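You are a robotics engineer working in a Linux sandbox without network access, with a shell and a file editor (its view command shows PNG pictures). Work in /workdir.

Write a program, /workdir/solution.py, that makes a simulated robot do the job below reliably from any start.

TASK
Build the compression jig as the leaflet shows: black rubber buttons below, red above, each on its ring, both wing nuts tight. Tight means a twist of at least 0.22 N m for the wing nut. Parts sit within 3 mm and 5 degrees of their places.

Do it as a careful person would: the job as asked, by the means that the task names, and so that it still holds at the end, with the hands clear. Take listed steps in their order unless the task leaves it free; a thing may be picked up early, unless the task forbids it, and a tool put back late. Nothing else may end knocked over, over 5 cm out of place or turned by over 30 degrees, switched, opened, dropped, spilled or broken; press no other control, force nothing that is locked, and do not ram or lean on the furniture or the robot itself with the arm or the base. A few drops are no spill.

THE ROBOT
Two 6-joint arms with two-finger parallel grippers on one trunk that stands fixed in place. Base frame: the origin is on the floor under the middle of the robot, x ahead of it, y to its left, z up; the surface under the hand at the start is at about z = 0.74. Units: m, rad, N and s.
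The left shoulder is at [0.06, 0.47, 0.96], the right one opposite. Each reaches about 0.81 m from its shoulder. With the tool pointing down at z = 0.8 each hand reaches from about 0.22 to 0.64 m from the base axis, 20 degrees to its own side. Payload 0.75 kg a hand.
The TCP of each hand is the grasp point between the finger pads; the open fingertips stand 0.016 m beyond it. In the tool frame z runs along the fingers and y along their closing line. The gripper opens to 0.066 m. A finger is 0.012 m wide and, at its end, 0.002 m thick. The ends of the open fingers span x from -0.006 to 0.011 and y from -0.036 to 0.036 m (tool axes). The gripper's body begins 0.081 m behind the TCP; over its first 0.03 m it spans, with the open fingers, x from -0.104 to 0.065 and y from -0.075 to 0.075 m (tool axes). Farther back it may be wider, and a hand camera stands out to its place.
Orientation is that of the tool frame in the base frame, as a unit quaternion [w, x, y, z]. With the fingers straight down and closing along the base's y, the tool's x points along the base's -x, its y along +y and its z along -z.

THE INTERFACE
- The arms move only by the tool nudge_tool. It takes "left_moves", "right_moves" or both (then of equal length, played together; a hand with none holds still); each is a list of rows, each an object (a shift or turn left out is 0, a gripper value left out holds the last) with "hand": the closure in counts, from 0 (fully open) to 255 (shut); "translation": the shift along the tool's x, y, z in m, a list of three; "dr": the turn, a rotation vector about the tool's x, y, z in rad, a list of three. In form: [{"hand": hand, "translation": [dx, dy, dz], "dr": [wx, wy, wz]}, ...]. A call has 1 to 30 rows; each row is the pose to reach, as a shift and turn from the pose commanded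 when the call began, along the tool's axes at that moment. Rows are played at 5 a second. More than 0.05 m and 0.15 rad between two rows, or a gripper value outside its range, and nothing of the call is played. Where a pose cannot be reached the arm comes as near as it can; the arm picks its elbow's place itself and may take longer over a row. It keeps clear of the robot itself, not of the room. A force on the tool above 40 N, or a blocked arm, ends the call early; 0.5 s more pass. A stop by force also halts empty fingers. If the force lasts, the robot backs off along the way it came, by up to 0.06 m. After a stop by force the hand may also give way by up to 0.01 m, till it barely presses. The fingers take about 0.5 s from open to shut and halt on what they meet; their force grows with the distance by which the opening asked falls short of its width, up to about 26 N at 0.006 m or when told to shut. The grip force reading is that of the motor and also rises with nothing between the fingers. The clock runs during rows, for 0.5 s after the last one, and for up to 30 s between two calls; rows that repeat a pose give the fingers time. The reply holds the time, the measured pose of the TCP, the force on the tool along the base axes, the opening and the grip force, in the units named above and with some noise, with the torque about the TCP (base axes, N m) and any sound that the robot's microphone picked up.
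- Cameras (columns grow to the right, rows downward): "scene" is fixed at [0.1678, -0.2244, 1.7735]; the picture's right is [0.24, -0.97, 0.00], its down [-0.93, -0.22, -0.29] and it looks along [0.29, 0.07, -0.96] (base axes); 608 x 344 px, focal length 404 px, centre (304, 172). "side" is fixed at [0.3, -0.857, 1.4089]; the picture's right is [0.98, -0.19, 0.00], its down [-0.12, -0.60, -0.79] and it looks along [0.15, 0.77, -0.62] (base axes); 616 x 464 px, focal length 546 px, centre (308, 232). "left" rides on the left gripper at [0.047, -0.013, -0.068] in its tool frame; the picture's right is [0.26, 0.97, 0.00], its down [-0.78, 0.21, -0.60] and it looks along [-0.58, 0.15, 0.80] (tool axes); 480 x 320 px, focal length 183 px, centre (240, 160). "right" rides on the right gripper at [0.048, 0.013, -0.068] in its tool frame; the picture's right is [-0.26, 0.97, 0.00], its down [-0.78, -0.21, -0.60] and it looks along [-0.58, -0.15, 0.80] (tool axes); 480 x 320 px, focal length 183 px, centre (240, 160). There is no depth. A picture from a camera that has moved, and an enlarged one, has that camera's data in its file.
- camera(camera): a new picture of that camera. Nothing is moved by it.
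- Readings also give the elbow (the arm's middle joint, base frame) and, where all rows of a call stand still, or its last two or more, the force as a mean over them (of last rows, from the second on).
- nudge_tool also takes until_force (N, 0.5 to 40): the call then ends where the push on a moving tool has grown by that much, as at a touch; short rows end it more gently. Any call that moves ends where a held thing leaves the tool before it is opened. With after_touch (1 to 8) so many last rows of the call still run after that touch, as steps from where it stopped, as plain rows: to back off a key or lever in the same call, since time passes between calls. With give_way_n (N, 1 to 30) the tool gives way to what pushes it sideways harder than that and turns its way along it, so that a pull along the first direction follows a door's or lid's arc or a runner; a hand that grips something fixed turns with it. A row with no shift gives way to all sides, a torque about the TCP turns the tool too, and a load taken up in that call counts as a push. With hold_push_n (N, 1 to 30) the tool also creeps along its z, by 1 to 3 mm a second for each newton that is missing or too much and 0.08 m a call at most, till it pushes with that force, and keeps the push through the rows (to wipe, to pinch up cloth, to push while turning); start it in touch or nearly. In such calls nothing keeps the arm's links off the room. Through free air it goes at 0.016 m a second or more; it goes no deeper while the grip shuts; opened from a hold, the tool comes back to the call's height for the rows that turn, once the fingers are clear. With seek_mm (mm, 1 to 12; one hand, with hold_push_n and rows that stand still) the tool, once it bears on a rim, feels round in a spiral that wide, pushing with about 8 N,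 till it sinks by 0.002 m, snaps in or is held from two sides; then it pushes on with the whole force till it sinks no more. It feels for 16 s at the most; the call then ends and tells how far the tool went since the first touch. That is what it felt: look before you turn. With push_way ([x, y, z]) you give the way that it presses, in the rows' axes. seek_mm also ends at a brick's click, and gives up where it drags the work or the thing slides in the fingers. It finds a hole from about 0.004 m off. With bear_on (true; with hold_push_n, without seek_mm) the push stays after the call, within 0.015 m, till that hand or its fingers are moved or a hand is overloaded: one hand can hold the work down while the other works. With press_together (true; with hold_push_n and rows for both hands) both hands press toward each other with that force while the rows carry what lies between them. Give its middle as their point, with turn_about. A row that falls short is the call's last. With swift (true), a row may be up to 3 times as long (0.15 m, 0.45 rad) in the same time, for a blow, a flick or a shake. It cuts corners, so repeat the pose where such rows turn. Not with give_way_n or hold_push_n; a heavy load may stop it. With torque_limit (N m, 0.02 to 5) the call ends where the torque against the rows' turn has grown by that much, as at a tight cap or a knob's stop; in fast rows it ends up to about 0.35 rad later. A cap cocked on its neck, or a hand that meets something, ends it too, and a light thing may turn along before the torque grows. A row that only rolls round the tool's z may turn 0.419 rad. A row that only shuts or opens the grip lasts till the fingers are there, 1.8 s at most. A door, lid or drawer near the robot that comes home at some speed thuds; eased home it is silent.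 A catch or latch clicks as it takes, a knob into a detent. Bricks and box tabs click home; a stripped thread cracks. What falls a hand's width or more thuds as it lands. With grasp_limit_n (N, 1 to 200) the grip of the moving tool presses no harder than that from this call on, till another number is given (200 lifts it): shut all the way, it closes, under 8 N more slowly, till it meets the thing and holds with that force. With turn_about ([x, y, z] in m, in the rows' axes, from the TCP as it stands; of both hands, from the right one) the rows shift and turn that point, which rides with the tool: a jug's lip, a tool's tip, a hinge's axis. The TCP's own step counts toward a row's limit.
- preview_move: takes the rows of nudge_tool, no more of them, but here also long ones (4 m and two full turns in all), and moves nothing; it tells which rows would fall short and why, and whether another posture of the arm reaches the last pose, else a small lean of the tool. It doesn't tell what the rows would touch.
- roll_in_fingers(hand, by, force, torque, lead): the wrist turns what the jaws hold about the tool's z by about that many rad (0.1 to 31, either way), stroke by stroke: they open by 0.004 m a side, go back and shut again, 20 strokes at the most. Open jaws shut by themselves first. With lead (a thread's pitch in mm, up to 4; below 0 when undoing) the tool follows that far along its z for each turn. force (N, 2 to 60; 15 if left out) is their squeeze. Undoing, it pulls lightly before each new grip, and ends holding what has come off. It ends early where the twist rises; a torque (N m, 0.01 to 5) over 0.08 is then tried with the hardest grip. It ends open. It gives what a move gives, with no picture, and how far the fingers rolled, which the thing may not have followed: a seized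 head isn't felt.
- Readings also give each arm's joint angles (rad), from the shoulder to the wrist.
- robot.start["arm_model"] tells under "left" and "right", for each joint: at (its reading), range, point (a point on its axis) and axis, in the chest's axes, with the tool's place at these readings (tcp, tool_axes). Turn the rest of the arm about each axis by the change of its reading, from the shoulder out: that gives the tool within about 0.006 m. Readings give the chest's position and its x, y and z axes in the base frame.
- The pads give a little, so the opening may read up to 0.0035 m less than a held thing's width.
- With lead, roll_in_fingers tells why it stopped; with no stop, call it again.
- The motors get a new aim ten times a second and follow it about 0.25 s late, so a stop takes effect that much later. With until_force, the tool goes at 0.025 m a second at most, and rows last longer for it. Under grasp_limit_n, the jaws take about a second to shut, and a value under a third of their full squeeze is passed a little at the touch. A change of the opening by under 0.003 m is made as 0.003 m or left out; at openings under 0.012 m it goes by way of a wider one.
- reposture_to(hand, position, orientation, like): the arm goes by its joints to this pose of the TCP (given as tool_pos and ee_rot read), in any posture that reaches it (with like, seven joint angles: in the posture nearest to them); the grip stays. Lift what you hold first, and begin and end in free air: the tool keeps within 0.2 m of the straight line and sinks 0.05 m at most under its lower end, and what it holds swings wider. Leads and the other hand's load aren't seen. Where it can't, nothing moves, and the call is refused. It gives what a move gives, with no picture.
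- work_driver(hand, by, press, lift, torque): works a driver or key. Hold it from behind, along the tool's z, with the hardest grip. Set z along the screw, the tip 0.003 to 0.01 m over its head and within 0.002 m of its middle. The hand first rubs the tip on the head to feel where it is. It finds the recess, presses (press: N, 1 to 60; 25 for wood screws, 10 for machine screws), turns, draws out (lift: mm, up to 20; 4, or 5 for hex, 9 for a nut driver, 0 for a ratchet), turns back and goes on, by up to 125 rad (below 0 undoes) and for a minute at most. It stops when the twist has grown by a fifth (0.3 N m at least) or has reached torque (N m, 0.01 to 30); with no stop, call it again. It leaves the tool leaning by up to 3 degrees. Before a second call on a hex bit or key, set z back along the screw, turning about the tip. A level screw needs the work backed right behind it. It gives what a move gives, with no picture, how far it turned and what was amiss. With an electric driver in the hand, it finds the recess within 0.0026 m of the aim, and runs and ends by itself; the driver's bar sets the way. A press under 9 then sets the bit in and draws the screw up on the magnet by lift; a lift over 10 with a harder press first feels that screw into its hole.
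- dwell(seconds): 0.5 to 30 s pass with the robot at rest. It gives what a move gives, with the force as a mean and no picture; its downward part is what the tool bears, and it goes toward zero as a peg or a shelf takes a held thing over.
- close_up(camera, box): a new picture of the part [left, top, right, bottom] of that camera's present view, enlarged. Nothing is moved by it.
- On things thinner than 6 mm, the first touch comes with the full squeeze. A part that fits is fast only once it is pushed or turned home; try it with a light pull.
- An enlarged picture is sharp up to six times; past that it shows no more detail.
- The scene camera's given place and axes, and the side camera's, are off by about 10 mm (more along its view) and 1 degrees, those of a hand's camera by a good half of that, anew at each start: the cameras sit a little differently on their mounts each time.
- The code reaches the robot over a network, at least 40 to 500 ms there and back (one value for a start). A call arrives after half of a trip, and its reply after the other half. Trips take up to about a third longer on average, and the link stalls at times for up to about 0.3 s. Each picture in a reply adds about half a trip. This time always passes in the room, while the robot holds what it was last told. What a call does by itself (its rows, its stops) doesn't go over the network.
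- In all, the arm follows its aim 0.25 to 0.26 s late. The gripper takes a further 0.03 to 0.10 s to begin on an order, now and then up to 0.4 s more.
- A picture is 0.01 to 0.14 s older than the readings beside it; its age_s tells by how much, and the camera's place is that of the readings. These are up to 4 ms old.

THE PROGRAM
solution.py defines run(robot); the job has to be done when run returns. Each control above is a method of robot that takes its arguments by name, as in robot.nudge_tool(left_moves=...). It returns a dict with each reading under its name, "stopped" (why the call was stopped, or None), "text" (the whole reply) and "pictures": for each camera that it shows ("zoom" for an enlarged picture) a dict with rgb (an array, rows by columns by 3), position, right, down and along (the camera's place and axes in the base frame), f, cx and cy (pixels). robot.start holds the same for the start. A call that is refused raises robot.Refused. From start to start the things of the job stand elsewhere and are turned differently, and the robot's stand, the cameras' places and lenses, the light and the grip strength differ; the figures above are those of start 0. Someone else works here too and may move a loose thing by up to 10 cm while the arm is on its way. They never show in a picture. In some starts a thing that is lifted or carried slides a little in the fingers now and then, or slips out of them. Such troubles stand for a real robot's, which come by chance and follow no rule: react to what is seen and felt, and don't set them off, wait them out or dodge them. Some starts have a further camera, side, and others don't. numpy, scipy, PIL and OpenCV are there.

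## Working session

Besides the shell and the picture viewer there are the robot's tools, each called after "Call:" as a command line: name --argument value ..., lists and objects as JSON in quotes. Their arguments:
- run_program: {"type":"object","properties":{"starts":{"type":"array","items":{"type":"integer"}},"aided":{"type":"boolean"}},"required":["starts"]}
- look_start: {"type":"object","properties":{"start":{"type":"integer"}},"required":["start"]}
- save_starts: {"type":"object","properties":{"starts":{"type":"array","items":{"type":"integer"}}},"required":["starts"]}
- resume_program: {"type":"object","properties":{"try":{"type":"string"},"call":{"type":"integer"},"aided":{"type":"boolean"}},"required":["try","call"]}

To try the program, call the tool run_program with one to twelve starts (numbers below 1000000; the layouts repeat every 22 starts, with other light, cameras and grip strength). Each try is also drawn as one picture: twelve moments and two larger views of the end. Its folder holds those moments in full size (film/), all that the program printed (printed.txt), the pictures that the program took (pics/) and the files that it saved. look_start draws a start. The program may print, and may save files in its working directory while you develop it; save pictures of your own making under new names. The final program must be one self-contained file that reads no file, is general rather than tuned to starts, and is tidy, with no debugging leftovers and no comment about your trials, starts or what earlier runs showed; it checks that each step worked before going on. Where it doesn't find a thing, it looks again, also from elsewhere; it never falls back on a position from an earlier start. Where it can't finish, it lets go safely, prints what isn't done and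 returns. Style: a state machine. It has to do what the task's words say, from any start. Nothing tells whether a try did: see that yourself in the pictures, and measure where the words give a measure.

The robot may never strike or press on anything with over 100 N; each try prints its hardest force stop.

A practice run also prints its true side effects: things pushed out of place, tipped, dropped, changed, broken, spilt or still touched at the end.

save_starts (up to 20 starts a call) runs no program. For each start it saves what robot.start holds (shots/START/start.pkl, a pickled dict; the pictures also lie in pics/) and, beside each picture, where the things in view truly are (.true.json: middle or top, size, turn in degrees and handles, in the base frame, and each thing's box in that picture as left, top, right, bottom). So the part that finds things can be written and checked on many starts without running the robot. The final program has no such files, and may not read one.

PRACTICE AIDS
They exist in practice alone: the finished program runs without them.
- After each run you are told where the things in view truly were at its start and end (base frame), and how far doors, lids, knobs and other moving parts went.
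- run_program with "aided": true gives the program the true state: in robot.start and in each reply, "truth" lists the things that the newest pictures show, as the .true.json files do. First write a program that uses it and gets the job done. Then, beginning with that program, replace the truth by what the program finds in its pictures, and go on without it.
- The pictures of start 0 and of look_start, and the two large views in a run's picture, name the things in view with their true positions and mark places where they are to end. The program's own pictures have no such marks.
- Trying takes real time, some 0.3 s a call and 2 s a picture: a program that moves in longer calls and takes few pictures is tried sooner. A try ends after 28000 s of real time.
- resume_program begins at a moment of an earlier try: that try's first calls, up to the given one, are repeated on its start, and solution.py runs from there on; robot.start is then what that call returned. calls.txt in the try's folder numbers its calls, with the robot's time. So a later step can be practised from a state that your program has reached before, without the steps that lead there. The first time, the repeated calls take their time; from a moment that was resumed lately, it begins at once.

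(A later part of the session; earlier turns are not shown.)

```bash
cd /workdir; cat src/30_view.py src/40_parts.py
```

```text
# ---------------------------------------------------------------- shapes

SKIN = 0.12 * MM


def straight(a, b, spacing):
    """Points and tangents along a straight edge."""
    count = int(norm(b - a) / spacing) + 1
    return np.c_[a + (b - a) * (np.arange(count)[:, None] + 0.5) / count, np.tile(unit(b - a), (count, 1))]


def circle(centre, radius, spacing):
    """Points and tangents round a level circle."""
    count = max(int(2 * PI * radius / spacing), 16)
    R = spin(2, np.arange(count) * 2 * PI / count)
    return np.c_[centre + radius * R[..., 0], R[..., 1]]


class Drum:
    """An upright cylinder, perhaps with a bore."""

    def __init__(self, radius, low, high, x=0.0, bore=0.0):
        self.radius, self.low, self.high, self.bore = radius * MM, low * MM, high * MM, bore * MM
        self.foot = np.array([x * MM, 0, 0])
        self.corners = np.vstack([circle(self.foot + UP * z, self.radius, 1)[:, :3] for z in (self.low, self.high)])

    def edges(self, eye, spacing):
        found = [circle(self.foot + UP * z, self.radius, spacing) for z in (self.low, self.high)]
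        if self.bore:
            found += [circle(self.foot + UP * z, self.bore, spacing) for z in (self.low, self.high)]
        to_eye = (eye - self.foot) * [1, 1, 0]
        if norm(to_eye) > self.radius:
            half = np.arccos(self.radius / norm(to_eye))
            for R in spin(2, [half, -half]):
                side = self.foot + self.radius * R @ unit(to_eye)
                found.append(straight(side + UP * self.low, side + UP * self.high, spacing))
        return np.vstack(found)

    def hides(self, eye, points):
        start, rays = eye - self.foot, points - eye + 1e-12
        a, b = (rays[:, :2] ** 2).sum(1), rays[:, :2] @ start[:2]
        root = np.sqrt(np.maximum(b * b - a * (start[:2] @ start[:2] - (self.radius - SKIN) ** 2), 0))
        caps = (np.array([[self.low + SKIN], [self.high - SKIN]]) - start[2]) / rays[:, 2]
        enter = np.maximum(np.maximum((-b - root) / a, caps.min(0)), 0)
        return enter < np.minimum(np.minimum((-b + root) / a, caps.max(0)), 1)


class Block:
    """A convex solid between two polygons with matching corners."""

    def __init__(self, first, second):
        first, second = np.array(first, float) * MM, np.array(second, float) * MM
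        self.corners = np.vstack([first, second])
        self.faces = np.unique(ConvexHull(self.corners).equations.round(9), axis=0)
        self.lines = [pair for a, b in ((first, np.roll(first, 1, 0)), (second, np.roll(second, 1, 0)),
                                        (first, second)) for pair in zip(a, b)]

    @staticmethod
    def box(length, width, low, high, middle=0.0):
        corners = np.array([[1, 1], [-1, 1], [-1, -1], [1, -1]]) * [length / 2, width / 2] + [middle, 0]
        return Block(np.c_[corners, [low] * 4], np.c_[corners, [high] * 4])

    def edges(self, eye, spacing):
        return np.vstack([straight(a, b, spacing) for a, b in self.lines])

    def hides(self, eye, points):
        slope = (points - eye) @ self.faces[:, :3].T + 1e-15
        crossing = -(self.faces[:, :3] @ eye + self.faces[:, 3] + SKIN) / slope
        return np.where(slope < 0, crossing, 0).max(1) < np.where(slope > 0, crossing, 1).min(1).clip(None, 1)


class Shape:
    """Solids, with circles drawn on them (centre, radius, whether a dark line) and loose lines."""

    def __init__(self, solids, circles=(), lines=()):
        self.solids, self.circles, self.lines = solids, circles, lines
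        self.corners = np.vstack([s.corners for s in solids] + [np.array(line) for line in lines])
        self.radius = norm(self.corners, axis=1).max()

    def hides(self, eye, points):
        hidden = np.zeros(len(points), bool)
        for solid in self.solids:
            hidden |= solid.hides(eye, points)
        return hidden

    def outline(self, eye, spacing):
        """Rows of point, tangent and dark-line flag for all the edges that the eye can see."""
        found = [(s.edges(eye, spacing), 0) for s in self.solids]
        found += [(straight(a, b, spacing), 0) for a, b in self.lines]
        found += [(circle(np.array(c) * MM, r * MM, spacing), dark) for c, r, dark in self.circles]
        rows = np.vstack([np.c_[edge, np.full(len(edge), dark)] for edge, dark in found])
        return rows[~self.hides(eye, rows[:, :3])]


def finger_shapes(width):
    """The fingers at this opening: the edges that the hand camera sees, and solids that hide things."""
    lines, solids = [], []
    for mirror in (np.array([1, 1, 1]), np.array([1, -1, 1])):
        y = width / MM / 2 + 0.44
        near, far = np.array([-1.6, y, 15.05]), np.array([8.4, y, 15.05])
        outer = far + [0, 1.6, 0]
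        chain = [near + 50 * np.array([-.363, .101, -1]), near, far, outer, outer + 34 * np.array([.191, .462, -1])]
        lines += [(a * mirror * MM, b * mirror * MM) for a, b in zip(chain, chain[1:])]
        tip = np.array([[-2.3, y - 0.8, 15.6], [9.1, y - 0.8, 15.6], [9.1, y + 2.4, 15.6], [-2.3, y + 2.4, 15.6]])
        root = np.array([[-25, y + 5, -45], [21, y + 5, -45], [21, y + 31, -45], [-25, y + 31, -45]])
        solids.append(Block(tip * mirror, root * mirror))
    return Shape([], lines=lines), Shape(solids)


# ---------------------------------------------------------------- pictures

def zoom_box(wide, centre, radius):
    """The part of a camera's whole picture that holds a ball, given in the camera's frame."""
    rows, columns = wide["rgb"].shape[:2]
    depth = max(centre[2], 0.02)
    u, v = wide["f"] * centre[:2] / depth + [wide["cx"], wide["cy"]]
    half = np.clip(wide["f"] * radius * norm(centre) / depth ** 2, rows / 11, rows / 2)
    wide_half = half * columns / rows
    u, v = np.clip(u, wide_half, columns - wide_half), np.clip(v, half, rows - half)
    return [int(u - wide_half), int(v - half), int(u + wide_half), int(v + half)]


def sample(image, pixels):
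    flat = pixels.astype(np.float32).reshape(len(pixels), -1, 2)
    values = cv2.remap(image, flat[..., 0], flat[..., 1], cv2.INTER_LINEAR, borderMode=cv2.BORDER_REPLICATE)
    return values.reshape(pixels.shape[:-1] + image.shape[2:])


class View:
    """A picture, the pose of its camera and the things (shape, pose) that may hide others in it."""

    def __init__(self, picture, camera, blockers=()):
        self.rgb, self.camera, self.blockers = picture["rgb"], camera, list(blockers)
        self.f, self.centre = picture["f"], np.array([picture["cx"], picture["cy"]]) - 0.5
        self.size = np.array(self.rgb.shape[1::-1])
        self.log = cv2.GaussianBlur(np.log(self.rgb.astype(np.float32) + 25), (0, 0), 0.7)
        self.maps = {}

    @property
    def eye(self):
        return self.camera[:3, 3]

    def pixels(self, points):
        local = (points - self.eye) @ self.camera[:3, :3]
        return local[..., :2] / np.maximum(local[..., 2:], 1e-3) * self.f + self.centre

    def ray(self, pixel):
        return self.camera[:3, :3] @ np.r_[(pixel - self.centre) / self.f, 1]

    def pixel_size(self, point):
        return max((point - self.eye) @ self.camera[:3, 2], 0.03) / self.f

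    def hit(self, pixel, level):
        """Where the ray through a pixel meets a level plane."""
        ray = self.ray(pixel)
        return self.eye + ray * (level - self.eye[2]) / ray[2]

    def inside(self, pixels, border=3):
        return ((pixels > border) & (pixels < self.size - 1 - border)).all(-1)

    def hidden(self, points, others=()):
        hidden = np.zeros(len(points), bool)
        for shape, T in self.blockers + list(others):
            back = inv(T)
            hidden |= shape.hides(carry(back, self.eye), carry(back, points))
        return hidden

    def outline(self, shape, T, others=(), gap=5):
        """The visible edges of a shape: points on it, their pixels, normals and dark-line flags."""
        spacing = max(gap * self.pixel_size(T[:3, 3]), shape.radius / 40)
        rows = shape.outline(carry(inv(T), self.eye), spacing)
        points = carry(T, rows[:, :3])
        pixels = self.pixels(points)
        along = unit(self.pixels(points + 1e-4 * rows[:, 3:6] @ T[:3, :3].T) - pixels)
        keep = self.inside(pixels) & ~self.hidden(points, others)
        return rows[keep, :3], pixels[keep], (along[:, ::-1] * [1, -1])[keep], rows[keep, 6] > 0

    def nearest_edges(self, pixels, normals, dark, reach):
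        """For each pixel the offset along its normal to the best edge nearby, and whether there is one."""
        offsets = np.arange(-2 * np.ceil(reach) - 4, 2 * np.ceil(reach) + 5) / 2
        strip = sample(self.log, pixels[:, None] + normals[:, None] * offsets[:, None])
        grey = strip.mean(-1)
        line = 2 * np.maximum(np.minimum(grey[:, 8:], grey[:, :-8]) - grey[:, 4:-4], 0)
        strength = np.where(dark[:, None], line, norm(strip[:, 6:-2] - strip[:, 2:-6], axis=-1))
        offsets = offsets[4:-4]
        peaks = np.zeros_like(strength)
        middle = strength[:, 1:-1]
        peaks[:, 1:-1] = middle * (middle >= strength[:, 2:]) * (middle >= strength[:, :-2])
        best = (np.sqrt(peaks) * np.exp(-0.5 * (offsets / (0.8 * reach)) ** 2)).argmax(1)
        top = peaks[np.arange(len(best)), best]
        weights = np.maximum(strength - 0.6 * top[:, None], 0) * (abs(offsets - offsets[best, None]) < 1.6)
        return (weights * offsets).sum(1) / (weights.sum(1) + 1e-9), top > 0.05

    def edge_maps(self, shrink):
        """How much like an edge each place looks, for eight directions of the normal."""
        if shrink not in self.maps:
            small = cv2.GaussianBlur(self.log, (0, 0), 0.4 * shrink)[::shrink, ::shrink]
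            dy, dx = np.gradient(small, axis=(0, 1))
            maps = np.array([norm(dx * np.cos(a) + dy * np.sin(a), axis=-1) for a in np.arange(8) * PI / 8])
            maps = np.maximum(maps - 1.2 * np.roll(maps, 4, 0), 0).astype(np.float32)
            self.maps[shrink] = np.array([cv2.GaussianBlur(m / (m + 0.06), (0, 0), 0.7) for m in maps])
        return self.maps[shrink]

    def search(self, shape, guesses, reach, others=(), level=True, shrink=None):
        """Slides each guessed pose over the picture by up to reach (m); returns (score, pose), best first."""
        size = self.pixel_size(guesses[0][:3, 3])
        shrink = shrink or int(np.clip(shape.radius / size / 22, 1, 4))
        span = int(min(reach / size, 400) / shrink) + 1
        maps = np.pad(self.edge_maps(shrink), ((0, 0), (span, span + 1), (span, span + 1)), constant_values=0.08)
        found = []
        for T in guesses:
            _, pixels, normals, _ = self.outline(shape, T, others, gap=2 * shrink + 1)
            if len(pixels) < 12:
                continue
            bins = np.round(np.arctan2(normals[:, 1], normals[:, 0]) / PI * 8).astype(int) % 8
            votes = sum(maps[k, v:v + 2 * span + 1, u:u + 2 * span + 1]
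                        for k, (u, v) in zip(bins, np.round(pixels / shrink).astype(int)))
            v, u = np.unravel_index(votes.argmax(), votes.shape)
            to_thing = T[:3, 3] - self.eye
            ray = self.ray(self.pixels(T[:3, 3]) + shrink * (np.array([u, v]) - span))
            way = UP if level else self.camera[:3, 2]
            if (to_thing @ way) * (ray @ way) > 0:
                found.append((votes.max() / (len(pixels) + 15),
                              shifted(T, ray * (to_thing @ way) / (ray @ way) - to_thing)))
        return sorted(found, key=lambda entry: -entry[0])


class Fit:
    """The pose at which a shape's edges lie best on the edges in some views.

    sights holds (view, shape, other things); spread says how far (m, rad) the pose may stray from anchor.
    """

    def __init__(self, sights, start, spread, anchor=None, reaches=(8, 5, 3, 2)):
        anchor = start if anchor is None else anchor
        prior = np.diag(1 / np.asarray(spread, float) ** 2)
        self.pose, self.support, self.count, self.information = start, 0.0, 0, np.zeros((6, 6))
        for reach in reaches:
            matches = [m for m in (self.match(*sight, reach) for sight in sights) if m]
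            if not matches:
                return
            found = np.concatenate([m[4] for m in matches])
            for _ in range(3):
                miss, J = map(np.concatenate, zip(*[self.misses(*m[:4]) for m in matches]))
                weights = found / (1 + (miss / (0.22 * reach)) ** 2) * min(1, 40 * len(matches) / len(miss)) / 0.16
                self.information = J.T @ (J * weights[:, None])
                pull = J.T @ (weights * miss) + prior @ difference(self.pose, anchor)
                self.pose = twisted(self.pose, -np.linalg.solve(self.information + prior, pull))
            self.count = len(miss)
            self.support = float(np.mean(found & (abs(miss) < 1.2)))

    @property
    def trust(self):
        """The share of the shape's edges that were found, marked down where few of them are in view."""
        return self.support * self.count / (self.count + 6)

    def match(self, view, shape, others, reach):
        points, pixels, normals, dark = view.outline(shape, self.pose, others)
        if len(points) < 8:
            return None
        offsets, found = view.nearest_edges(pixels, normals, dark, reach)
        return view, points, pixels + normals * offsets[:, None], normals, found

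    def misses(self, view, points, targets, normals):
        arms = points @ self.pose[:3, :3].T
        local = (arms + self.pose[:3, 3] - view.eye) @ view.camera[:3, :3]
        flat = local[:, :2] / local[:, 2:]
        slope = np.c_[normals, -(normals * flat).sum(1)] * view.f / local[:, 2:] @ view.camera[:3, :3].T
        return ((flat * view.f + view.centre - targets) * normals).sum(1), np.c_[slope, np.cross(arms, slope)]


# ---------------------------------------------------------------- the parts (sizes in mm)

TABLE, BOARD_TOP = 0.740, 0.752
BASE_TOP = BOARD_TOP + 12 * MM
STUD_X, STUD_TOP, RING_X = 70, 65, 36
STUDS, RINGS = (-STUD_X, STUD_X), (-RING_X, 0, RING_X)
THREAD_PITCH = 1.25 * MM
WING = np.array([[6, -8.7], [14.7, -6], [20, 1], [18.9, 8.5], [12.3, 8.5], [6.2, -1]])
BOARD_HALF = np.array([160, 350]) * MM
BEAM_FRONT = 0.195


def wing(side):
    return Block(*[np.c_[side * WING[:, 0], [y] * 6, WING[:, 1]] for y in (-1.85, 1.85)])


SHAPES = {
    "base": Shape([Block.box(189, 69.5, -11.9, 0)] + [Drum(3.95, 0, STUD_TOP - 1.1, x) for x in STUDS],
                  [((x, 0, 0), 15.6, 1) for x in RINGS] + [((x, 0, STUD_TOP), 3, 0) for x in STUDS]),
    "plate": Shape([Block.box(169.3, 49.5, -4, 4)],
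                   [((x, 0, 4), 15.6, 1) for x in RINGS] + [((x, 0, 4), 4.7, 0) for x in STUDS]),
    "spacer": Shape([Drum(11, -4.6, 4.6, bore=4.9)]),
    "washer": Shape([Drum(11.5, -2, 2, bore=4.4)]),
    "black": Shape([Drum(14.5, -6.1, 6.1)]),
    "red": Shape([Drum(14.5, -6.1, 6.1)]),
    "nut": Shape([Drum(8, -10, 0, bore=4.4), wing(1), wing(-1)]),
    "board": Shape([Block.box(*2 * BOARD_HALF / MM, -12, 0)]),
    "risers": Shape([Block.box(160, 44, -10, 0)]),
    "peg": Shape([Drum(9, -8, 0)]),
    "leaflet": Shape([Block.box(140 - x, 440, 0, 2.3 * x + 9, middle=70 + x / 2) for x in range(0, 124, 4)]),
    "beam": Shape([Block.box(2 * BEAM_FRONT / MM, 1220, 0, 850)])}
BOARD_RIM = Shape([], lines=SHAPES["board"].solids[0].lines[4:8])
STANDS = {"plate": "risers", "washer": "peg"}

# The leaflet's steps: the part, where along the base it goes, and how high its underside then is.
LAYERS = (("spacer", STUDS, 0), ("black", RINGS, 0), ("plate", (0,), 12.5),
          ("spacer", STUDS, 20.5), ("red", RINGS, 20.5), ("plate", (0,), 33),
          ("washer", STUDS, 41), ("nut", STUDS, 45))
BUTTONS = ("black", "red")


class Thing:
    """Something on the bench, or, with its pose given in the base's frame, a seat of the jig."""

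    def __init__(self, kind, T):
        self.kind, self.shape, self.pose = kind, SHAPES[kind], T

    @property
    def place(self):
        return self.pose[:3, 3]

    @property
    def corners(self):
        return carry(self.pose, self.shape.corners)


def laid(kind, R, place, level):
    """The pose with the orientation R in which a part touches a level surface at this place."""
    return pose([place[0], place[1], level - (SHAPES[kind].corners @ R[2]).min()], R)


def leaflet_seats():
    return [Thing(kind, laid(kind, np.eye(3), (x * MM, 0), level * MM)) for kind, row, level in LAYERS for x in row]


class Relief:
    """Height maps of some things, a millimetre to the cell: a fine one, and a coarse one with wide margins."""

    CORNER, SIZE = np.array([-0.1, -0.9]), np.array([1200, 1800])

    def __init__(self, things):
        self.fine, self.coarse = np.full((2, *self.SIZE), TABLE, np.float32)
        solids = [carry(thing.pose, solid.corners) for thing in things for solid in thing.shape.solids]
        for corners in sorted(solids, key=lambda corners: corners[:, 2].max()):
            hull = cv2.convexHull(self.cells(corners)[:, ::-1].astype(np.int32))
            for heights, margin in ((self.fine, 1), (self.coarse, 8)):
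                cv2.fillConvexPoly(heights, hull, corners[:, 2].max())
                cv2.polylines(heights, [hull], True, corners[:, 2].max(), 2 * margin)

    def cells(self, points):
        return np.clip(((points[..., :2] - self.CORNER) / MM + 0.5).astype(int), 0, self.SIZE - 1)

    def under(self, points, coarse=False):
        cells = self.cells(points)
        return (self.coarse if coarse else self.fine)[cells[..., 0], cells[..., 1]].astype(float)

    def clearance(self, points, coarse=False):
        return (points[..., 2] - self.under(points, coarse)).min(-1)
```

```bash
cd /workdir; cat src/50_survey.py
```

```text
# ---------------------------------------------------------------- finding things

LYING, PROPPED = spin(0, PI / 2), spin(0, 124 * DEG)
FLAT_SPREAD = [6 * MM, 6 * MM, 1.5 * MM, DEG, DEG, 0.3]
LOOSE_SPREAD = [6 * MM, 6 * MM, 2.5 * MM, 0.25, 0.25, 0.3]


def headings(step, full=360):
    return spin(2, np.arange(0, full, step) * DEG)


def resting_poses(kind, place, ground):
    """The ways in which a part may lie at this place: flat, on its side, or leaning on a step nearby."""
    if kind in ("base", "plate"):
        return [laid(kind, R, place, ground.under(place)) for R in headings(3, 180)]
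    if kind == "nut":
        lying = headings(15) @ LYING
        level = [*headings(15, 180), *lying, *headings(15) @ PROPPED,
                 *lying @ spin(2, 17 * DEG), *lying @ spin(2, -17 * DEG)]
        leaning = lying
    elif kind == "washer":
        level = leaning = [np.eye(3)]
    else:
        level, leaning = [np.eye(3), *headings(15, 180) @ LYING], [np.eye(3)]
    ways = headings(15)[..., 0]
    near, around = ground.under(place + 4 * MM * ways), ground.under(place + 15 * MM * ways)
    poses = [laid(kind, R, place, height) for height in {near.min(), near.max()} for R in level]
    if 5 * MM < np.ptp(around):
        downhill = unit((around < around.max() - 5 * MM) @ ways)
        for tilt in (20, 33, 46):
            for swing in (0,) if kind == "nut" else (-30, -15, 0, 15, 30):
                turn = rot_exp(np.cross(UP, spin(2, swing * DEG) @ downhill) * tilt * DEG)
                poses += [laid(kind, turn @ R, place, around.min()) for R in leaning]
    return poses


def locate(view, kind, place, reach, ground, others=(), reaches=(8, 5, 3, 2)):
    """The best fit of a part that rests within reach of a place; None if there is none."""
    fits = []
    for _, T in view.search(SHAPES[kind], resting_poses(kind, place, ground), reach, others):
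        if len(fits) == 6:
            break
        if np.quantile(ground.under(Thing(kind, T).corners) - Thing(kind, T).corners[:, 2], 0.85) > 6 * MM:
            continue
        flat = lean_of(T) < 3 * DEG
        fit = Fit([(view, SHAPES[kind], others)], T, FLAT_SPREAD if flat else LOOSE_SPREAD, reaches=reaches)
        fits.append((fit.trust + 0.04 * flat, len(fits), fit))
    return max(fits)[2] if fits else None


def ring_mean(mask, inner, outer):
    """The mean of a mask between two distances (cells) from each cell."""
    distance = np.hypot(*np.mgrid[-outer:outer + 1, -outer:outer + 1])
    kernel = ((distance >= inner) & (distance <= outer)).astype(np.float32)
    return cv2.filter2D(mask.astype(np.float32), -1, kernel / kernel.sum())


class Overview:
    """Several views joined into a map of the board's surroundings, with colours relative to its wood."""

    HALF = np.array([380, 620])

    def __init__(self, views, board):
        self.views, self.board = views, board
        x, y = np.mgrid[-self.HALF[0]:self.HALF[0], -self.HALF[1]:self.HALF[1]] * MM
        self.points = carry(board, np.stack([x, y, np.full(x.shape, 6 * MM)], -1))
        self.outside = np.maximum(abs(x) - BOARD_HALF[0], abs(y) - BOARD_HALF[1])
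        self.source, best = np.full(x.shape, -1), np.zeros(x.shape)
        colours = np.zeros(self.points.shape, np.float32)
        for number, view in enumerate(views):
            pixels = view.pixels(self.points)
            worth = np.minimum(np.minimum(pixels, view.size - pixels).min(-1), 150) / view.pixel_size(board[:3, 3]) ** 2
            worth[self.shadows(view, view.blockers)] = 0
            wood = (worth > 0) & (self.outside < 0)
            if wood.sum() > 5000:
                seen, better = sample(view.log, pixels), worth > best
                colours[better] = seen[better] - np.median(seen[wood][::7], axis=0)
                self.source[better], best[better] = number, worth[better]
        red, yellow, light = colours[..., 0] - colours[..., 1], colours[..., 1] - colours[..., 2], colours.mean(-1)
        grey = (abs(red + 0.04) < 0.16) & (yellow > -0.36)
        dark, steel = grey & (light < -0.5), grey & (yellow < -0.08) & (light > -0.55)
        self.pale = grey & (light > -0.3) & (self.source >= 0)
        holes = np.minimum(3 * (ring_mean(light, 7, 10) - ring_mean(light, 0, 3)), 0.9) - ring_mean(steel, 14, 18)
        self.masks = {"base": steel, "plate": steel, "nut": steel, "washer": dark, "black": dark,
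                      "red": red > 0.3, "spacer": (yellow > 0.1) & (red < 0.25)}
        self.holes = holes * (ring_mean(light, 6, 9).clip(None, 0) > -0.2)
        self.table = self.table_top(np.dstack([red, yellow]))

    def table_top(self, hues):
        """The cells over the table: those hemmed in by the hue that is found round the board."""
        hue = np.median(hues[(self.outside > 5 * MM) & (self.outside < 25 * MM)], axis=0)
        top = (norm(hues - hue, axis=-1) < 0.22) | (self.outside < 25 * MM)
        top = cv2.morphologyEx(top.astype(np.uint8), cv2.MORPH_CLOSE, np.ones((7, 7), np.uint8))
        outline = max(cv2.findContours(top, cv2.RETR_EXTERNAL, cv2.CHAIN_APPROX_SIMPLE)[0], key=cv2.contourArea)
        return cv2.drawContours(np.zeros_like(top), [outline], 0, 1, -1) > 0

    def shadows(self, view, things):
        """The cells that these (shape, pose) cover in a view."""
        covered = np.zeros(self.source.shape, np.uint8)
        for shape, T in things:
            for solid in shape.solids:
                feet = np.array([view.hit(pixel, self.points[0, 0, 2]) for pixel in view.pixels(carry(T, solid.corners))])
                cells = np.clip(carry(inv(self.board), feet)[:, :2] / MM + self.HALF, -5000, 5000)
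                cv2.fillConvexPoly(covered, cv2.convexHull(cells[:, ::-1].astype(np.int32)), 1)
        return cv2.dilate(covered, np.ones((5, 5), np.uint8)) > 0

    def likeness(self, kind, known):
        """How much each cell looks like the middle of such a part, leaving out the things already known."""
        free = self.table.copy()
        for number, view in enumerate(self.views):
            free &= ~(self.shadows(view, known) & (self.source == number))
        mask = self.masks[kind] & free
        if kind in ("base", "plate"):
            return ring_mean(mask, 0, 45) * (self.outside < 30 * MM)
        if kind == "washer":
            return ring_mean(mask, 6, 10) - ring_mean(mask, 0, 3) - 2 * ring_mean(mask, 15, 19)
        if kind == "nut":
            return 1.5 * ring_mean(mask, 0, 15) - 2 * ring_mean(mask, 26, 32)
        if kind == "spacer":
            return np.maximum(ring_mean(mask, 0, 10) - ring_mean(mask, 15, 19), self.holes * free)
        return ring_mean(mask, 0, 11) - ring_mean(mask, 20, 24)

    def find(self, kind, count, known, ground, decoys=()):
        """The count likeliest parts of a kind; known holds the things that they cannot be."""
        others = [(thing.shape, thing.pose) for thing in known]
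        likeness, shape, found = self.likeness(kind, others), SHAPES[kind], []
        likeness *= np.interp(self.outside, [20 * MM, 120 * MM], [1, 0.5])
        large = shape.radius > 50 * MM
        for _ in range(count + 3):
            cell = np.unravel_index(likeness.argmax(), likeness.shape)
            like, view = likeness[cell], self.views[self.source[cell]]
            if like < 0.1:
                break
            cv2.circle(likeness, (int(cell[1]), int(cell[0])), 40 if large else 20, 0, -1)
            pixel = view.pixels(self.points[cell])
            ray = np.array([view.hit(pixel, level) for level in np.arange(0.82, TABLE, -2 * MM)])
            place = ray[np.argmax(ray[:, 2] - ground.under(ray) < 7 * MM)]
            fit = locate(view, kind, place, 60 * MM if large else 7 * MM, ground, others,
                         reaches=(6, 4, 3, 2) if large else (3, 2, 2))
            if fit and fit.trust > 0.4:
                doubt = sum(norm(fit.pose[:2, 3] - decoy[:2]) < 15 * MM for decoy in decoys)
                found.append((fit.trust + 0.6 * like - 0.4 * doubt, Thing(kind, fit.pose)))
        chosen = []
        for _, thing in sorted(found, key=lambda entry: -entry[0]):
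            if all(norm(thing.place - other.place) > (45 if large else 12) * MM for other in chosen):
                chosen.append(thing)
        return chosen[:count]

    def leaflet(self):
        """The leaflet's stand, known by the lower edge of the large pale sheet behind the board."""
        sheet = self.pale & (self.outside > 4 * MM)
        sheet[:self.HALF[0]] = False
        sheet = cv2.morphologyEx(sheet.astype(np.uint8), cv2.MORPH_OPEN, np.ones((5, 5), np.uint8))
        sheet = cv2.morphologyEx(sheet, cv2.MORPH_CLOSE, np.ones((9, 9), np.uint8))
        outlines = cv2.findContours(sheet, cv2.RETR_EXTERNAL, cv2.CHAIN_APPROX_NONE)[0]
        for outline in sorted(outlines, key=cv2.contourArea, reverse=True)[:3]:
            corners = cv2.approxPolyDP(cv2.convexHull(outline), 6, True)[:, 0, ::-1]
            sides = [(a, b) for a, b in zip(corners, np.roll(corners, 1, 0))
                     if abs(b[1] - a[1]) > 300 and max(a[0], b[0]) < 2 * self.HALF[0] - 10]
            if sides:
                ends = []
                for cell in map(tuple, min(sides, key=lambda side: side[0][0] + side[1][0])):
                    view = self.views[self.source[cell]]
                    ends.append(view.hit(view.pixels(self.points[cell]), TABLE))
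                along = ends[1] - ends[0]
                return Thing("leaflet", pose(np.mean(ends, 0), spin(2, -np.arctan(along[0] / along[1]))))
        return Thing("leaflet", self.board @ pose([BOARD_HALF[0] + 20 * MM, 0, TABLE - BOARD_TOP]))


class Bench:
    """What is known of the things on the table, and the fixed camera that surveys them."""

    def __init__(self, robot):
        self.robot = robot
        self.camera = self.board = self.base = None
        self.fixtures, self.loose, self.decoys = [], [], []
        self.seats, self.built = leaflet_seats(), []

    def jig(self):
        """The parts that are on the base already."""
        return [Thing(seat.kind, self.base.pose @ seat.pose) for seat in self.built]

    def furniture(self):
        return [self.board, Thing("beam", pose()), *self.fixtures]

    def relief(self, without=()):
        return Relief([t for t in self.furniture() + [self.base] + self.jig() + self.loose if t not in without])

    def ground(self):
        """The surfaces that a loose part may rest on."""
        return self.relief(without=self.loose)

    def blockers(self, without=None):
        return [(t.shape, t.pose) for t in [self.base] + self.jig() + self.loose if t is not without]

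    def missing(self, kind):
        return sum(seat.kind == kind for seat in self.seats[len(self.built):])

    def photograph(self):
        """The fixed camera's whole picture and enlargements that cover the board, which is found at first use."""
        wide = self.robot.camera(camera="scene")["pictures"]["scene"]
        first = self.board is None
        if first:
            camera = pose(wide["position"], proper(np.array([wide["right"], wide["down"], wide["along"]]).T))
            view = View(wide, camera)
            guesses = [pose([0.5, 0, BOARD_TOP], R) for R in spin(2, np.arange(-20, 21, 2) * DEG)]
            board = Fit([(view, BOARD_RIM, ())], view.search(BOARD_RIM, guesses, 0.25)[0][1], [0.03] * 6).pose
        else:
            camera, board = self.camera, self.board.pose
        views = [View(wide, camera)]
        for middle in carry(inv(camera) @ board, [(x, y, 0) for x in (-0.11, 0.11) for y in (-0.3, 0, 0.3)]):
            tile = self.robot.close_up(camera="scene", box=zoom_box(wide, middle, 0.155))
            views.append(View(tile["pictures"]["zoom"], camera))
        if first:
            fit = Fit([(view, BOARD_RIM, ()) for view in views[1:]], board, [0.03] * 6, reaches=(6, 4, 3, 2))
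            if fit.support < 0.5:
                raise Setback("the board is not to be seen")
            self.board = Thing("board", pose([*fit.pose[:2, 3], BOARD_TOP], spin(2, yaw_of(fit.pose))))
            self.camera = self.board.pose @ inv(fit.pose) @ camera
            for view in views:
                view.camera = self.camera
        return views

    def survey(self, more_views=()):
        """Finds the base and all the parts that are still loose."""
        views = self.photograph() + list(more_views)
        overview = Overview(views, self.board.pose)
        first = not self.fixtures
        self.find_base(overview)
        if first:
            self.fixtures.append(overview.leaflet())
        self.loose = []
        for kind in ("plate", "red", "spacer", "washer", "black", "nut"):
            known = self.jig() + self.loose
            if kind in ("plate", "nut"):
                known = known + [self.base]
            else:
                known = [thing for thing in known if thing.kind != "plate"]
            ground = self.ground()
            if first and kind in STANDS:
                ground.fine += np.ptp(SHAPES[STANDS[kind]].corners[:, 2])
            found = overview.find(kind, self.missing(kind), known, ground, self.decoys)
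            if first and kind in STANDS:
                self.fixtures += [Thing(STANDS[kind], shifted(levelled(t.pose), UP * t.shape.corners[:, 2].min()))
                                  for t in found]
            self.loose += found

    def find_base(self, overview):
        """Looks for the base where it was, and then all over the board."""
        if self.base:
            stack = [(thing.shape, thing.pose) for thing in self.jig()]
            fit = Fit([(view, self.base.shape, stack) for view in overview.views[1:]], self.base.pose,
                      FLAT_SPREAD, reaches=(4, 3, 2))
            if fit.trust > 0.55:
                self.base.pose = on_board(fit.pose)
                return
        found = overview.find("base", 1, [], Relief([Thing("board", self.board.pose @ pose(R=np.diag([1.3, 1.2, 1])))]))
        if not found:
            raise Setback("the base is not to be seen")
        self.base = Thing("base", on_board(found[0].pose))

    def register(self, base):
        """Shifts all that the fixed camera has told, so that the base is where the hands see it."""
        shift = base @ inv(self.base.pose)
        self.camera = shift @ self.camera
        for thing in [self.board, self.base] + self.fixtures + self.loose:
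            thing.pose = shift @ thing.pose


def on_board(base):
    """The pose of the base, set exactly level on the board."""
    return pose([base[0, 3], base[1, 3], BASE_TOP], spin(2, yaw_of(base)))
```

```bash
cd /workdir; cat src/60_plan.py
```

```text
# ---------------------------------------------------------------- planning how to hold and move a part

LEAN_STEP = 5 * DEG
LEANS = np.arange(-9, 8) * LEAN_STEP
REGRASP_COST = 3.0


def finger_points(opening):
    """Points on the lower parts of both fingers, in the tool's frame."""
    return np.array([(x, side * (opening / MM / 2 + y), 15.05 - back)
                     for back in (0, 3, 7, 12, 18, 26, 36, 48, 62)
                     for x in np.linspace(-1.6 - 0.363 * back, 8.4 + 0.191 * back, 3)
                     for y in (0.44 + 0.1 * back, 2 + 0.462 * back) for side in (1, -1)]) * MM


def body_points(side):
    """Points on the gripper's body, its camera and the wrist, in the tool's frame."""
    across = np.linspace(-75, 75, 11)
    body = [(x, y, -81) for x in np.linspace(-104, 65, 12) for y in across]
    rear = [(x, y, z) for x, z in ((-118, -111), (-118, -140), (65, -111)) for y in across]
    lens = NOMINAL_MOUNT[side][:3, 3] + np.array([4.5, 0, -6]) * MM
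    camera = lens + 12 * MM * np.vstack([UP, unit(headings(60)[..., 0] + UP), headings(90)[..., 0]])
    return np.vstack([np.array(body + rear) * MM, camera, circle(-0.2 * UP, 0.045, 1)[::2, :3]])


class Grip:
    """A way to hold a kind of part (lengths in mm, angles in degrees).

    The fingers close along the part's direction `closing`, or across its axis if that is None, and always level.
    Their tips go `sink` below the part's point `at`, or up to `give` less where something is in the way.
    They must not point along `shun`, where they would reach across the rest of the part.
    The part may be let go up to `tip` degrees off a pose of rest, and then drops into it.
    """

    def __init__(self, width, force, sink, give, tip, closing=None, reference=2, at=(0, 0, 0), shun=(0, 0, 0), slant=8,
                 play=4.5, gap=0.8, middle=3.4, corner=4.5, two_faced=True, seats=True, cost=0.0):
        self.width, self.opening = width * MM, min(width + 2 * play, 62) * MM
        self.sink, self.give, self.gap, self.at = sink * MM, give * MM, gap * MM, np.array(at) * MM
        self.force, self.tip, self.slant, self.shun = force, tip * DEG, slant * DEG, np.array(shun, float)
        self.closing, self.reference, self.middle, self.corner = closing, reference, middle * MM, corner * MM
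        self.period, self.seats, self.cost = PI if two_faced else 2 * PI, seats, cost
        self.fingers = finger_points(self.opening)

    def angle(self, held):
        """How far the part is pitched in the fingers; held is its pose in the tool's frame."""
        return wrap(np.arctan2(held[..., 0, self.reference], -held[..., 2, self.reference]), self.period)

    def candidates(self, poses, leans):
        """Tool poses for a part at each of these poses, and the number of the pose that each is for."""
        if self.closing is None:
            axes = poses[:, :3, 2]
            downhill = np.where(lean_of(poses) > self.slant / 2, np.arctan2(axes[:, 1], axes[:, 0]), 0)
            yaws = downhill[:, None] + np.arange(24) * 15 * DEG
            fitting = abs(spin(2, yaws)[..., 1] @ axes[:, :, None])[..., 0] < np.sin(self.slant)
        else:
            axes = poses[:, :3, :3] @ self.closing
            yaws = np.arctan2(axes[:, 1], axes[:, 0])[:, None] + [PI / 2, -PI / 2]
            fitting = np.repeat(abs(axes[:, 2:]) < np.sin(self.slant), 2, axis=1)
        which = np.repeat(np.nonzero(fitting)[0], len(leans))
        leans, yaws = (grid.ravel() for grid in np.meshgrid(leans, yaws[fitting]))
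        R = spin(2, yaws) @ spin(1, leans) @ DOWN
        along = self.middle - self.corner * np.clip(np.sin(leans) / 0.45, -1, 1)
        contact = np.stack([along, 0 * along, 0 * along + FINGERTIP[2]], -1)
        corner_drop = 5 * MM * abs(np.sin(leans)) + (along - FINGERTIP[0]) * np.sin(leans)
        places = carry(poses[which], self.at[None])[:, 0] - (R @ contact[..., None])[..., 0]
        allowed = (poses[which, :3, :3] @ self.shun * R[..., 2]).sum(1) < 0.2
        return pose(places + UP * (corner_drop - self.sink)[:, None], R)[allowed], which[allowed]

    def rate(self, arm, tools, relief, lift):
        """The cost of each tool pose, infinite if it is out of reach or blocked, and the poses raised clear."""
        cost, tools = np.full(len(tools), np.inf), tools.copy()
        q, high = arm.chain.inverse(tools), arm.chain.inverse(shifted(tools, UP * lift))
        good = arm.reaches(q, 0.08) & arm.reaches(high, 0.04) & (abs(q[:, 5] - high[:, 5]) < 1)
        q, fingers = q[good], carry(tools[good], self.fingers)
        rise = np.maximum(self.gap - relief.clearance(fingers), 0)
        crowded = np.clip(self.gap - rise - relief.clearance(fingers, coarse=True), 0, 5 * MM)
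        room = rise + relief.clearance(carry(tools[good], body_points(arm.side)), coarse=True)
        bend = np.minimum(q[:, 2], high[good, 2]) - ELBOW_BEND
        cost[good] = np.where(
            (rise <= self.give) & (room > 4 * MM),
            self.cost + (lean_of(tools[good]) / (30 * DEG)) ** 2 + rise / min(self.give, 3 * MM) * (self.sink > 0) + crowded / (8 * MM)
            + np.maximum(1.5 - room / (12 * MM), 0) + 2.5 * np.maximum(0.55 - bend, 0)
            + 0.3 * q[:, 3] ** 2 + 0.04 * q[:, 5] ** 2 + 2 * np.maximum(abs(q[:, 5]) - 2.5, 0), np.inf)
        tools[good, 2, 3] += rise
        return cost, tools


BUTTON_GRIP = Grip(29, 14, sink=5.3, give=4.3, tip=50)
WING_GRIP = dict(force=10, sink=7, give=6, tip=20, reference=1, slant=23, play=4, corner=2.5, seats=False, cost=1.0)
GRIPS = {
    "black": [BUTTON_GRIP], "red": [BUTTON_GRIP],
    "spacer": [Grip(22, 18, sink=3.8, give=4.5, tip=50, play=4)],
    "washer": [Grip(23, 18, sink=2.2, give=1.8, tip=15, play=4)],
    "plate": [Grip(50, 200, sink=6.5, give=4, tip=0, closing=(0, 1, 0), two_faced=False)],
    "nut": [Grip(16, 15, sink=2, give=1.5, tip=10, closing=(0, 1, 0), at=(0, 0, -5), middle=1.5, play=6,
                 two_faced=False),
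            Grip(40, 6, sink=8.5, give=5, tip=20, closing=(1, 0, 0), at=(0, 0, 2), slant=22, gap=-0.5,
                 two_faced=False, seats=False),
            *[Grip(14.5, closing=(0, 0, 1), at=(15 * s, 0, 1.2), shun=(s, 0, 0), **WING_GRIP) for s in (1, -1)],
            *[Grip(10.5, closing=(0.82, 0, -0.57 * s), at=(14.5 * s, 0, 2.3), shun=(0.57 * s, 0, 0.82), **WING_GRIP)
              for s in (1, -1)]]}
TABLE_SIZE = 2, max(map(len, GRIPS.values())), round(2 * PI / LEAN_STEP)
STUD_GRIP = Grip(8, 18, sink=0, give=45, tip=0, play=9, gap=9, corner=0)


class Holds:
    """All the workable ways for the arms to hold a part at some poses; arrays with one entry for each way."""

    def __init__(self, arms, kind, poses, relief, lift=45 * MM, seating=False):
        columns = []
        for number, grip in enumerate(GRIPS[kind]):
            if seating and not grip.seats:
                continue
            tools, which = grip.candidates(poses, np.zeros(1) if seating and kind == "nut" else LEANS)
            angles = grip.angle(np.swapaxes(tools[:, :3, :3], 1, 2) @ poses[which, :3, :3])
            for index, arm in enumerate(arms):
                cost, raised = grip.rate(arm, tools, relief, lift)
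                rows = (cost, raised, which, angles, np.full(len(cost), index), np.full(len(cost), number))
                columns.append([row[np.isfinite(cost)] for row in rows])
        self.cost, self.tools, self.which, self.angle, self.arm, self.grip = map(np.concatenate, zip(*columns))
        self.key = self.arm, self.grip, np.round(self.angle / LEAN_STEP).astype(int)

    def table(self, extra=0.0):
        """The least cost for each arm, grip and pitch in the fingers."""
        least = np.full(TABLE_SIZE, np.inf)
        np.minimum.at(least, self.key, self.cost + extra)
        return least


def tipping_cost(angle, grip):
    return np.where(abs(angle) < grip.tip + 0.6 * LEAN_STEP, (angle / (25 * DEG)) ** 2, np.inf)


class Route:
    """How to get one kind of part to a goal: at once, or by way of rests on the board where it is gripped anew.

    With no goal, any rest will do.
    """

    def __init__(self, arms, bench, kind, goal, chance, keep_out=()):
        self.arms, self.bench, self.kind, self.goal, self.chance = arms, bench, kind, goal, chance
        self.grips, relief = GRIPS[kind], bench.relief()
        self.poses = self.rest_poses(Relief(bench.furniture() + [bench.base] + bench.loose + list(keep_out)))
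        self.rests = Holds(arms, kind, self.poses, relief)
        self.to_go = np.full(TABLE_SIZE, np.inf)
        self.value = 2.0 * (lean_of(self.poses) > 1)
        if goal is None:
            self.to_go = self.by_rest()
            return
        goals = goal[None] @ pose(R=headings(15, 180) if kind == "nut" else np.eye(3)[None])
        lift = 45 * MM if kind in BUTTONS else BASE_TOP + (STUD_TOP + 25) * MM - goal[2, 3]
        self.ends = Holds(arms, kind, goals, relief, lift, seating=True)
        self.to_go = self.ends.table()
        for _ in range(3):
            self.value = np.full(len(self.poses), np.inf)
            np.minimum.at(self.value, self.rests.which, self.rests.cost + self.to_go[self.rests.key])
            self.to_go = np.minimum(self.to_go, self.by_rest())

    def rest_poses(self, relief):
        """Poses of rest on free spots all over the board."""
        room = cv2.distanceTransform((abs(relief.fine - BOARD_TOP) < MM).astype(np.uint8), cv2.DIST_L2, 5) * MM
        free = np.argwhere(room[::4, ::4] > min(SHAPES[self.kind].radius + 14 * MM, 70 * MM)) * 4
        spots = list(free[self.chance.integers(len(free), size=1)]) if len(free) else []
        apart = np.full(len(free), np.inf)
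        while 0 < len(spots) < 30:
            apart = np.minimum(apart, norm(free - spots[-1], axis=1))
            spots.append(free[apart.argmax()])
        turns = {"nut": [*headings(30, 180), *headings(30) @ LYING], "plate": headings(30, 180)}
        poses = np.array([laid(self.kind, R, spot * MM + Relief.CORNER, BOARD_TOP)
                          for spot in spots for R in turns.get(self.kind, [np.eye(3)])]).reshape(-1, 4, 4)
        if self.kind == "plate":
            rim = BOARD_RIM.outline(UP, 40 * MM)[:, [1, 0, 2]] * [0.09, 0.03, 0] / [*BOARD_HALF[::-1], 1]
            poses = poses[(abs(relief.under(carry(poses, rim), coarse=True) - BOARD_TOP) < MM).all(1)]
        return poses

    def by_rest(self):
        """The cost to go for a part in the hand that is first put down."""
        table = self.rests.table(REGRASP_COST + self.value[self.rests.which])
        for number, grip in enumerate(self.grips):
            table[:, number] = np.min([np.roll(table[:, number], k, -1) + tipping_cost(k * LEAN_STEP, grip)
                                       for k in range(-10, 11)], axis=0)
        return table

    def turning_cost(self, holds):
        """Prefers holds that leave each hand turned much as it is."""
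        now = np.array([arm.tool for arm in self.arms])[holds.arm]
        return 0.04 * norm(now[:, :3, :3] - holds.tools[:, :3, :3], axis=(1, 2))

    def pick(self, thing, failed=()):
        """The cost, arm, grip and tool pose of the best way to pick a thing up, avoiding ways that failed."""
        holds = Holds(self.arms, self.kind, thing.pose[None], self.bench.relief(without=[thing]))
        cost = holds.cost + self.to_go[holds.key] + self.turning_cost(holds)
        for tool in failed:
            cost += 1.5 * (norm(holds.tools - tool, axis=(1, 2)) < 0.5) * (norm(thing.place - tool[:3, 3]) < 0.04)
        if not np.isfinite(cost).any():
            return np.inf, None, None, None
        best = cost.argmin()
        return cost[best], self.arms[holds.arm[best]], self.grips[holds.grip[best]], holds.tools[best]

    def put(self, arm, grip, held):
        """The tool pose in which to let go of a held part, and its pose of rest, or None if that is the goal."""
        choices = []
        for holds in [self.rests] + ([] if self.goal is None else [self.ends]):
            off = wrap(holds.angle - grip.angle(held), grip.period)
            if holds is self.rests:
                cost = holds.cost + REGRASP_COST + self.value[holds.which].clip(None, 50) + tipping_cost(off, grip)
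            else:
                cost = holds.cost + np.where(abs(off) < 9 * DEG, (off / (4 * DEG)) ** 2, np.inf)
            cost[(holds.arm != self.arms.index(arm)) | (holds.grip != self.grips.index(grip))] = np.inf
            if np.isfinite(cost).any():
                best = (cost + self.turning_cost(holds)).argmin()
                rest = self.poses[holds.which[best]] if holds is self.rests else None
                choices.append((cost[best], len(choices), holds.tools[best], rest))
        if not choices:
            raise Setback(f"there is nowhere to put the {self.kind} as it is held")
        return min(choices)[2:]


# ---------------------------------------------------------------- planning where to slide the base

def state_of(base):
    return np.array([base[0, 3], base[1, 3], yaw_of(base)])


def base_at(states):
    return pose(np.concatenate([states[..., :2], np.full_like(states[..., :1], BASE_TOP)], -1), spin(2, states[..., 2]))


def direction(angle):
    return np.stack([np.cos(angle), np.sin(angle)], -1)


def dragged(states, ends, shifts, trail):
    """States (x, y, yaw) of the base after one stud (end 1 or -1) is drawn straight; it follows like a trailer."""
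    ahead = states[..., 2] + PI * (ends < 0)
    hitch = states[..., :2] + STUD_X * MM * direction(ahead) + shifts
    off = wrap(ahead - np.arctan2(shifts[..., 1], shifts[..., 0]))
    turn = 2 * np.arctan(np.tan(off / 2) * np.exp(-norm(shifts, axis=-1) / trail)) - off
    return np.concatenate([hitch - STUD_X * MM * direction(ahead + turn), (states[..., 2] + turn)[..., None]], -1)


class Site:
    """Judges places for the base by the arms' reach, and plans drags that bring it to a good one."""

    TRAILS = (0.15, 0.11, 0.22)

    def __init__(self, arms, bench):
        self.bench, self.start = bench, state_of(bench.base.pose)
        self.shoulders = np.array([arm.chain.shoulder[:2] for arm in arms])
        self.nut_shoulder, self.plate_shoulder = self.nearest("peg"), self.nearest("risers")
        self.fixed = np.array([(*carry(t.pose, [x * MM, 0, 0])[:2], radius * MM) for t in bench.fixtures
                               for x, radius in {"risers": [(x, 29) for x in range(-66, 67, 22)],
                                                 "peg": [(0, 13)]}.get(t.kind, ())]).reshape(-1, 3)
        self.movable = [thing for thing in bench.loose if thing.kind not in STANDS]
        self.discs = np.array([(*t.place[:2], t.shape.radius) for t in self.movable]).reshape(-1, 3)

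    def nearest(self, kind):
        places = [t.place[:2] for t in self.bench.fixtures if t.kind == kind] or [self.start[:2]]
        return self.shoulders[norm(self.shoulders - np.mean(places, 0), axis=1).argmin()]

    def overhang(self, states):
        local = carry(inv(self.bench.board.pose), base_at(states)[..., :3, 3])
        return (abs(local[..., :2]) - BOARD_HALF).max(-1)

    def shortfall(self, states):
        """By how much (m) the base is too far for turning the nuts or lowering the plates, or too near an edge."""
        axis = direction(states[..., 2])
        studs = [states[..., :2] + axis * x * MM for x in STUDS]
        wrists = [states[..., :2] + axis * lean for lean in (-0.05, 0.05)]
        return np.max([*[norm(stud - self.nut_shoulder, axis=-1) - 0.578 for stud in studs],
                       *[BEAM_FRONT + 0.075 - stud[..., 0] for stud in studs],
                       np.minimum(*[norm(wrist - self.plate_shoulder, axis=-1) for wrist in wrists]) - 0.585,
                       self.overhang(states) + 0.03], axis=0)

    @staticmethod
    def gaps(states, discs):
        """Distances from the base's slab to discs (x, y, radius)."""
        offsets, axis = discs[:, :2] - states[..., None, :2], direction(states[..., None, 2])
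        along, across = (offsets * axis).sum(-1), offsets[..., 0] * axis[..., 1] - offsets[..., 1] * axis[..., 0]
        return np.hypot(np.maximum(abs(along) - 0.095, 0), np.maximum(abs(across) - 0.035, 0)) - discs[:, 2]

    def sweep(self, ends, shifts, trail):
        """States along plans of drags: plan, drag, moment."""
        states, moments = np.tile(self.start, (len(ends), 1)), []
        for k in range(ends.shape[1]):
            moments.append(dragged(states[:, None], ends[:, k, None],
                                   shifts[:, k, None] * np.linspace(0, 1, 7)[:, None], trail))
            states = moments[-1][:, -1]
        return np.stack(moments, 1)

    def cost(self, ends, shifts):
        swept = np.stack([self.sweep(ends, shifts, trail) for trail in self.TRAILS], 3)
        wanted = np.minimum(self.gaps(self.start, self.fixed) - 2 * MM, 12 * MM)
        scrape = np.maximum(wanted - self.gaps(swept, self.fixed).min((1, 2, 3)), 0).sum(-1)
        in_the_way = (self.gaps(swept, self.discs).min((1, 2, 3)) < 8 * MM).sum(-1)
        edge = np.maximum(self.overhang(swept).max((1, 2, 3)) - max(self.overhang(self.start) + 3 * MM, -0.025), 0)
        states = swept[:, :, [0, -1], 0]
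        ahead = direction(states[..., 2]) * ends[..., None, None]
        hitches = states[..., :2] + ahead * STUD_X * MM
        reach = norm(hitches[..., None, :] - self.shoulders, axis=-1).max(2).min(-1)
        pushing = np.maximum(-(ahead[:, :, 0] * unit(shifts)).sum(-1) - 0.2, 0)
        return (150 * np.maximum(self.shortfall(states[:, -1, -1]) + 10 * MM, 0) + 600 * (scrape + edge)
                + 1.2 * in_the_way + (1 + 4 * norm(shifts, axis=-1) + 6 * pushing
                                      + 8 * np.maximum(reach - 0.58, 0) + 100 * np.maximum(reach - 0.66, 0)).sum(1))

    def plans(self, chance):
        """Plans of one to three drags, the best first: ends, shifts and the states that the base goes through."""
        found = []
        for count in (1, 2, 3):
            ends, shifts = chance.choice([-1, 1], (900, count)), chance.normal(0, 0.08, (900, count, 2))
            for scatter in (0.04, 0.025, 0.015, 0.01, 0.005, 0.003):
                best = np.repeat(self.cost(ends, shifts).argsort()[:25], 16)
                noise = chance.normal(0, scatter, (len(best), count, 2))
                noise[::16] = 0
                ends, shifts = ends[best], shifts[best] + noise
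            cost = self.cost(ends, shifts)
            found += [(cost[k], ends[k], shifts[k]) for k in cost.argsort()[:40:10]]
        return [(ends, shifts, np.vstack([self.sweep(ends[None], shifts[None], t).reshape(-1, 3) for t in self.TRAILS]))
                for _, ends, shifts in sorted(found, key=lambda plan: plan[0])]

    def in_the_way(self, states):
        return [t for t, gap in zip(self.movable, self.gaps(states, self.discs).min(0)) if gap < 8 * MM]

    def stud_hold(self, arms, end, shift):
        """The arm and tool pose with which a stud can be gripped and drawn all the way, or None."""
        first = base_at(self.start) @ pose([end * STUD_X * MM, 0, 0])
        tools, totals = STUD_GRIP.candidates(first[None], LEANS)[0], []
        reliefs = []
        for share in (0, 0.5, 1):
            base = Thing("base", base_at(dragged(self.start, end, share * shift, self.TRAILS[0])))
            stack = [Thing(seat.kind, base.pose @ seat.pose) for seat in self.bench.built]
            reliefs.append((share, Relief(self.bench.furniture() + self.bench.loose + [base] + stack)))
        for arm in arms:
            raised = STUD_GRIP.rate(arm, tools, reliefs[0][1], 75 * MM)[1]
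            cost = sum(STUD_GRIP.rate(arm, shifted(raised, np.r_[share * shift, 0]), relief, 75 * MM)[0]
                       for share, relief in reliefs)
            rolls = [arm.chain.inverse(shifted(raised, np.r_[share * shift, 0]))[:, 5] for share in (0, 1)]
            cost += 0.5 * abs(raised[:, :2, 0] @ unit(shift)) + np.where(abs(rolls[0] - rolls[1]) < 2, 0, np.inf)
            totals.append((cost.min(), len(totals), arm, raised[cost.argmin()]))
        return min(totals)[2:] if np.isfinite(min(totals)[0]) else None
```

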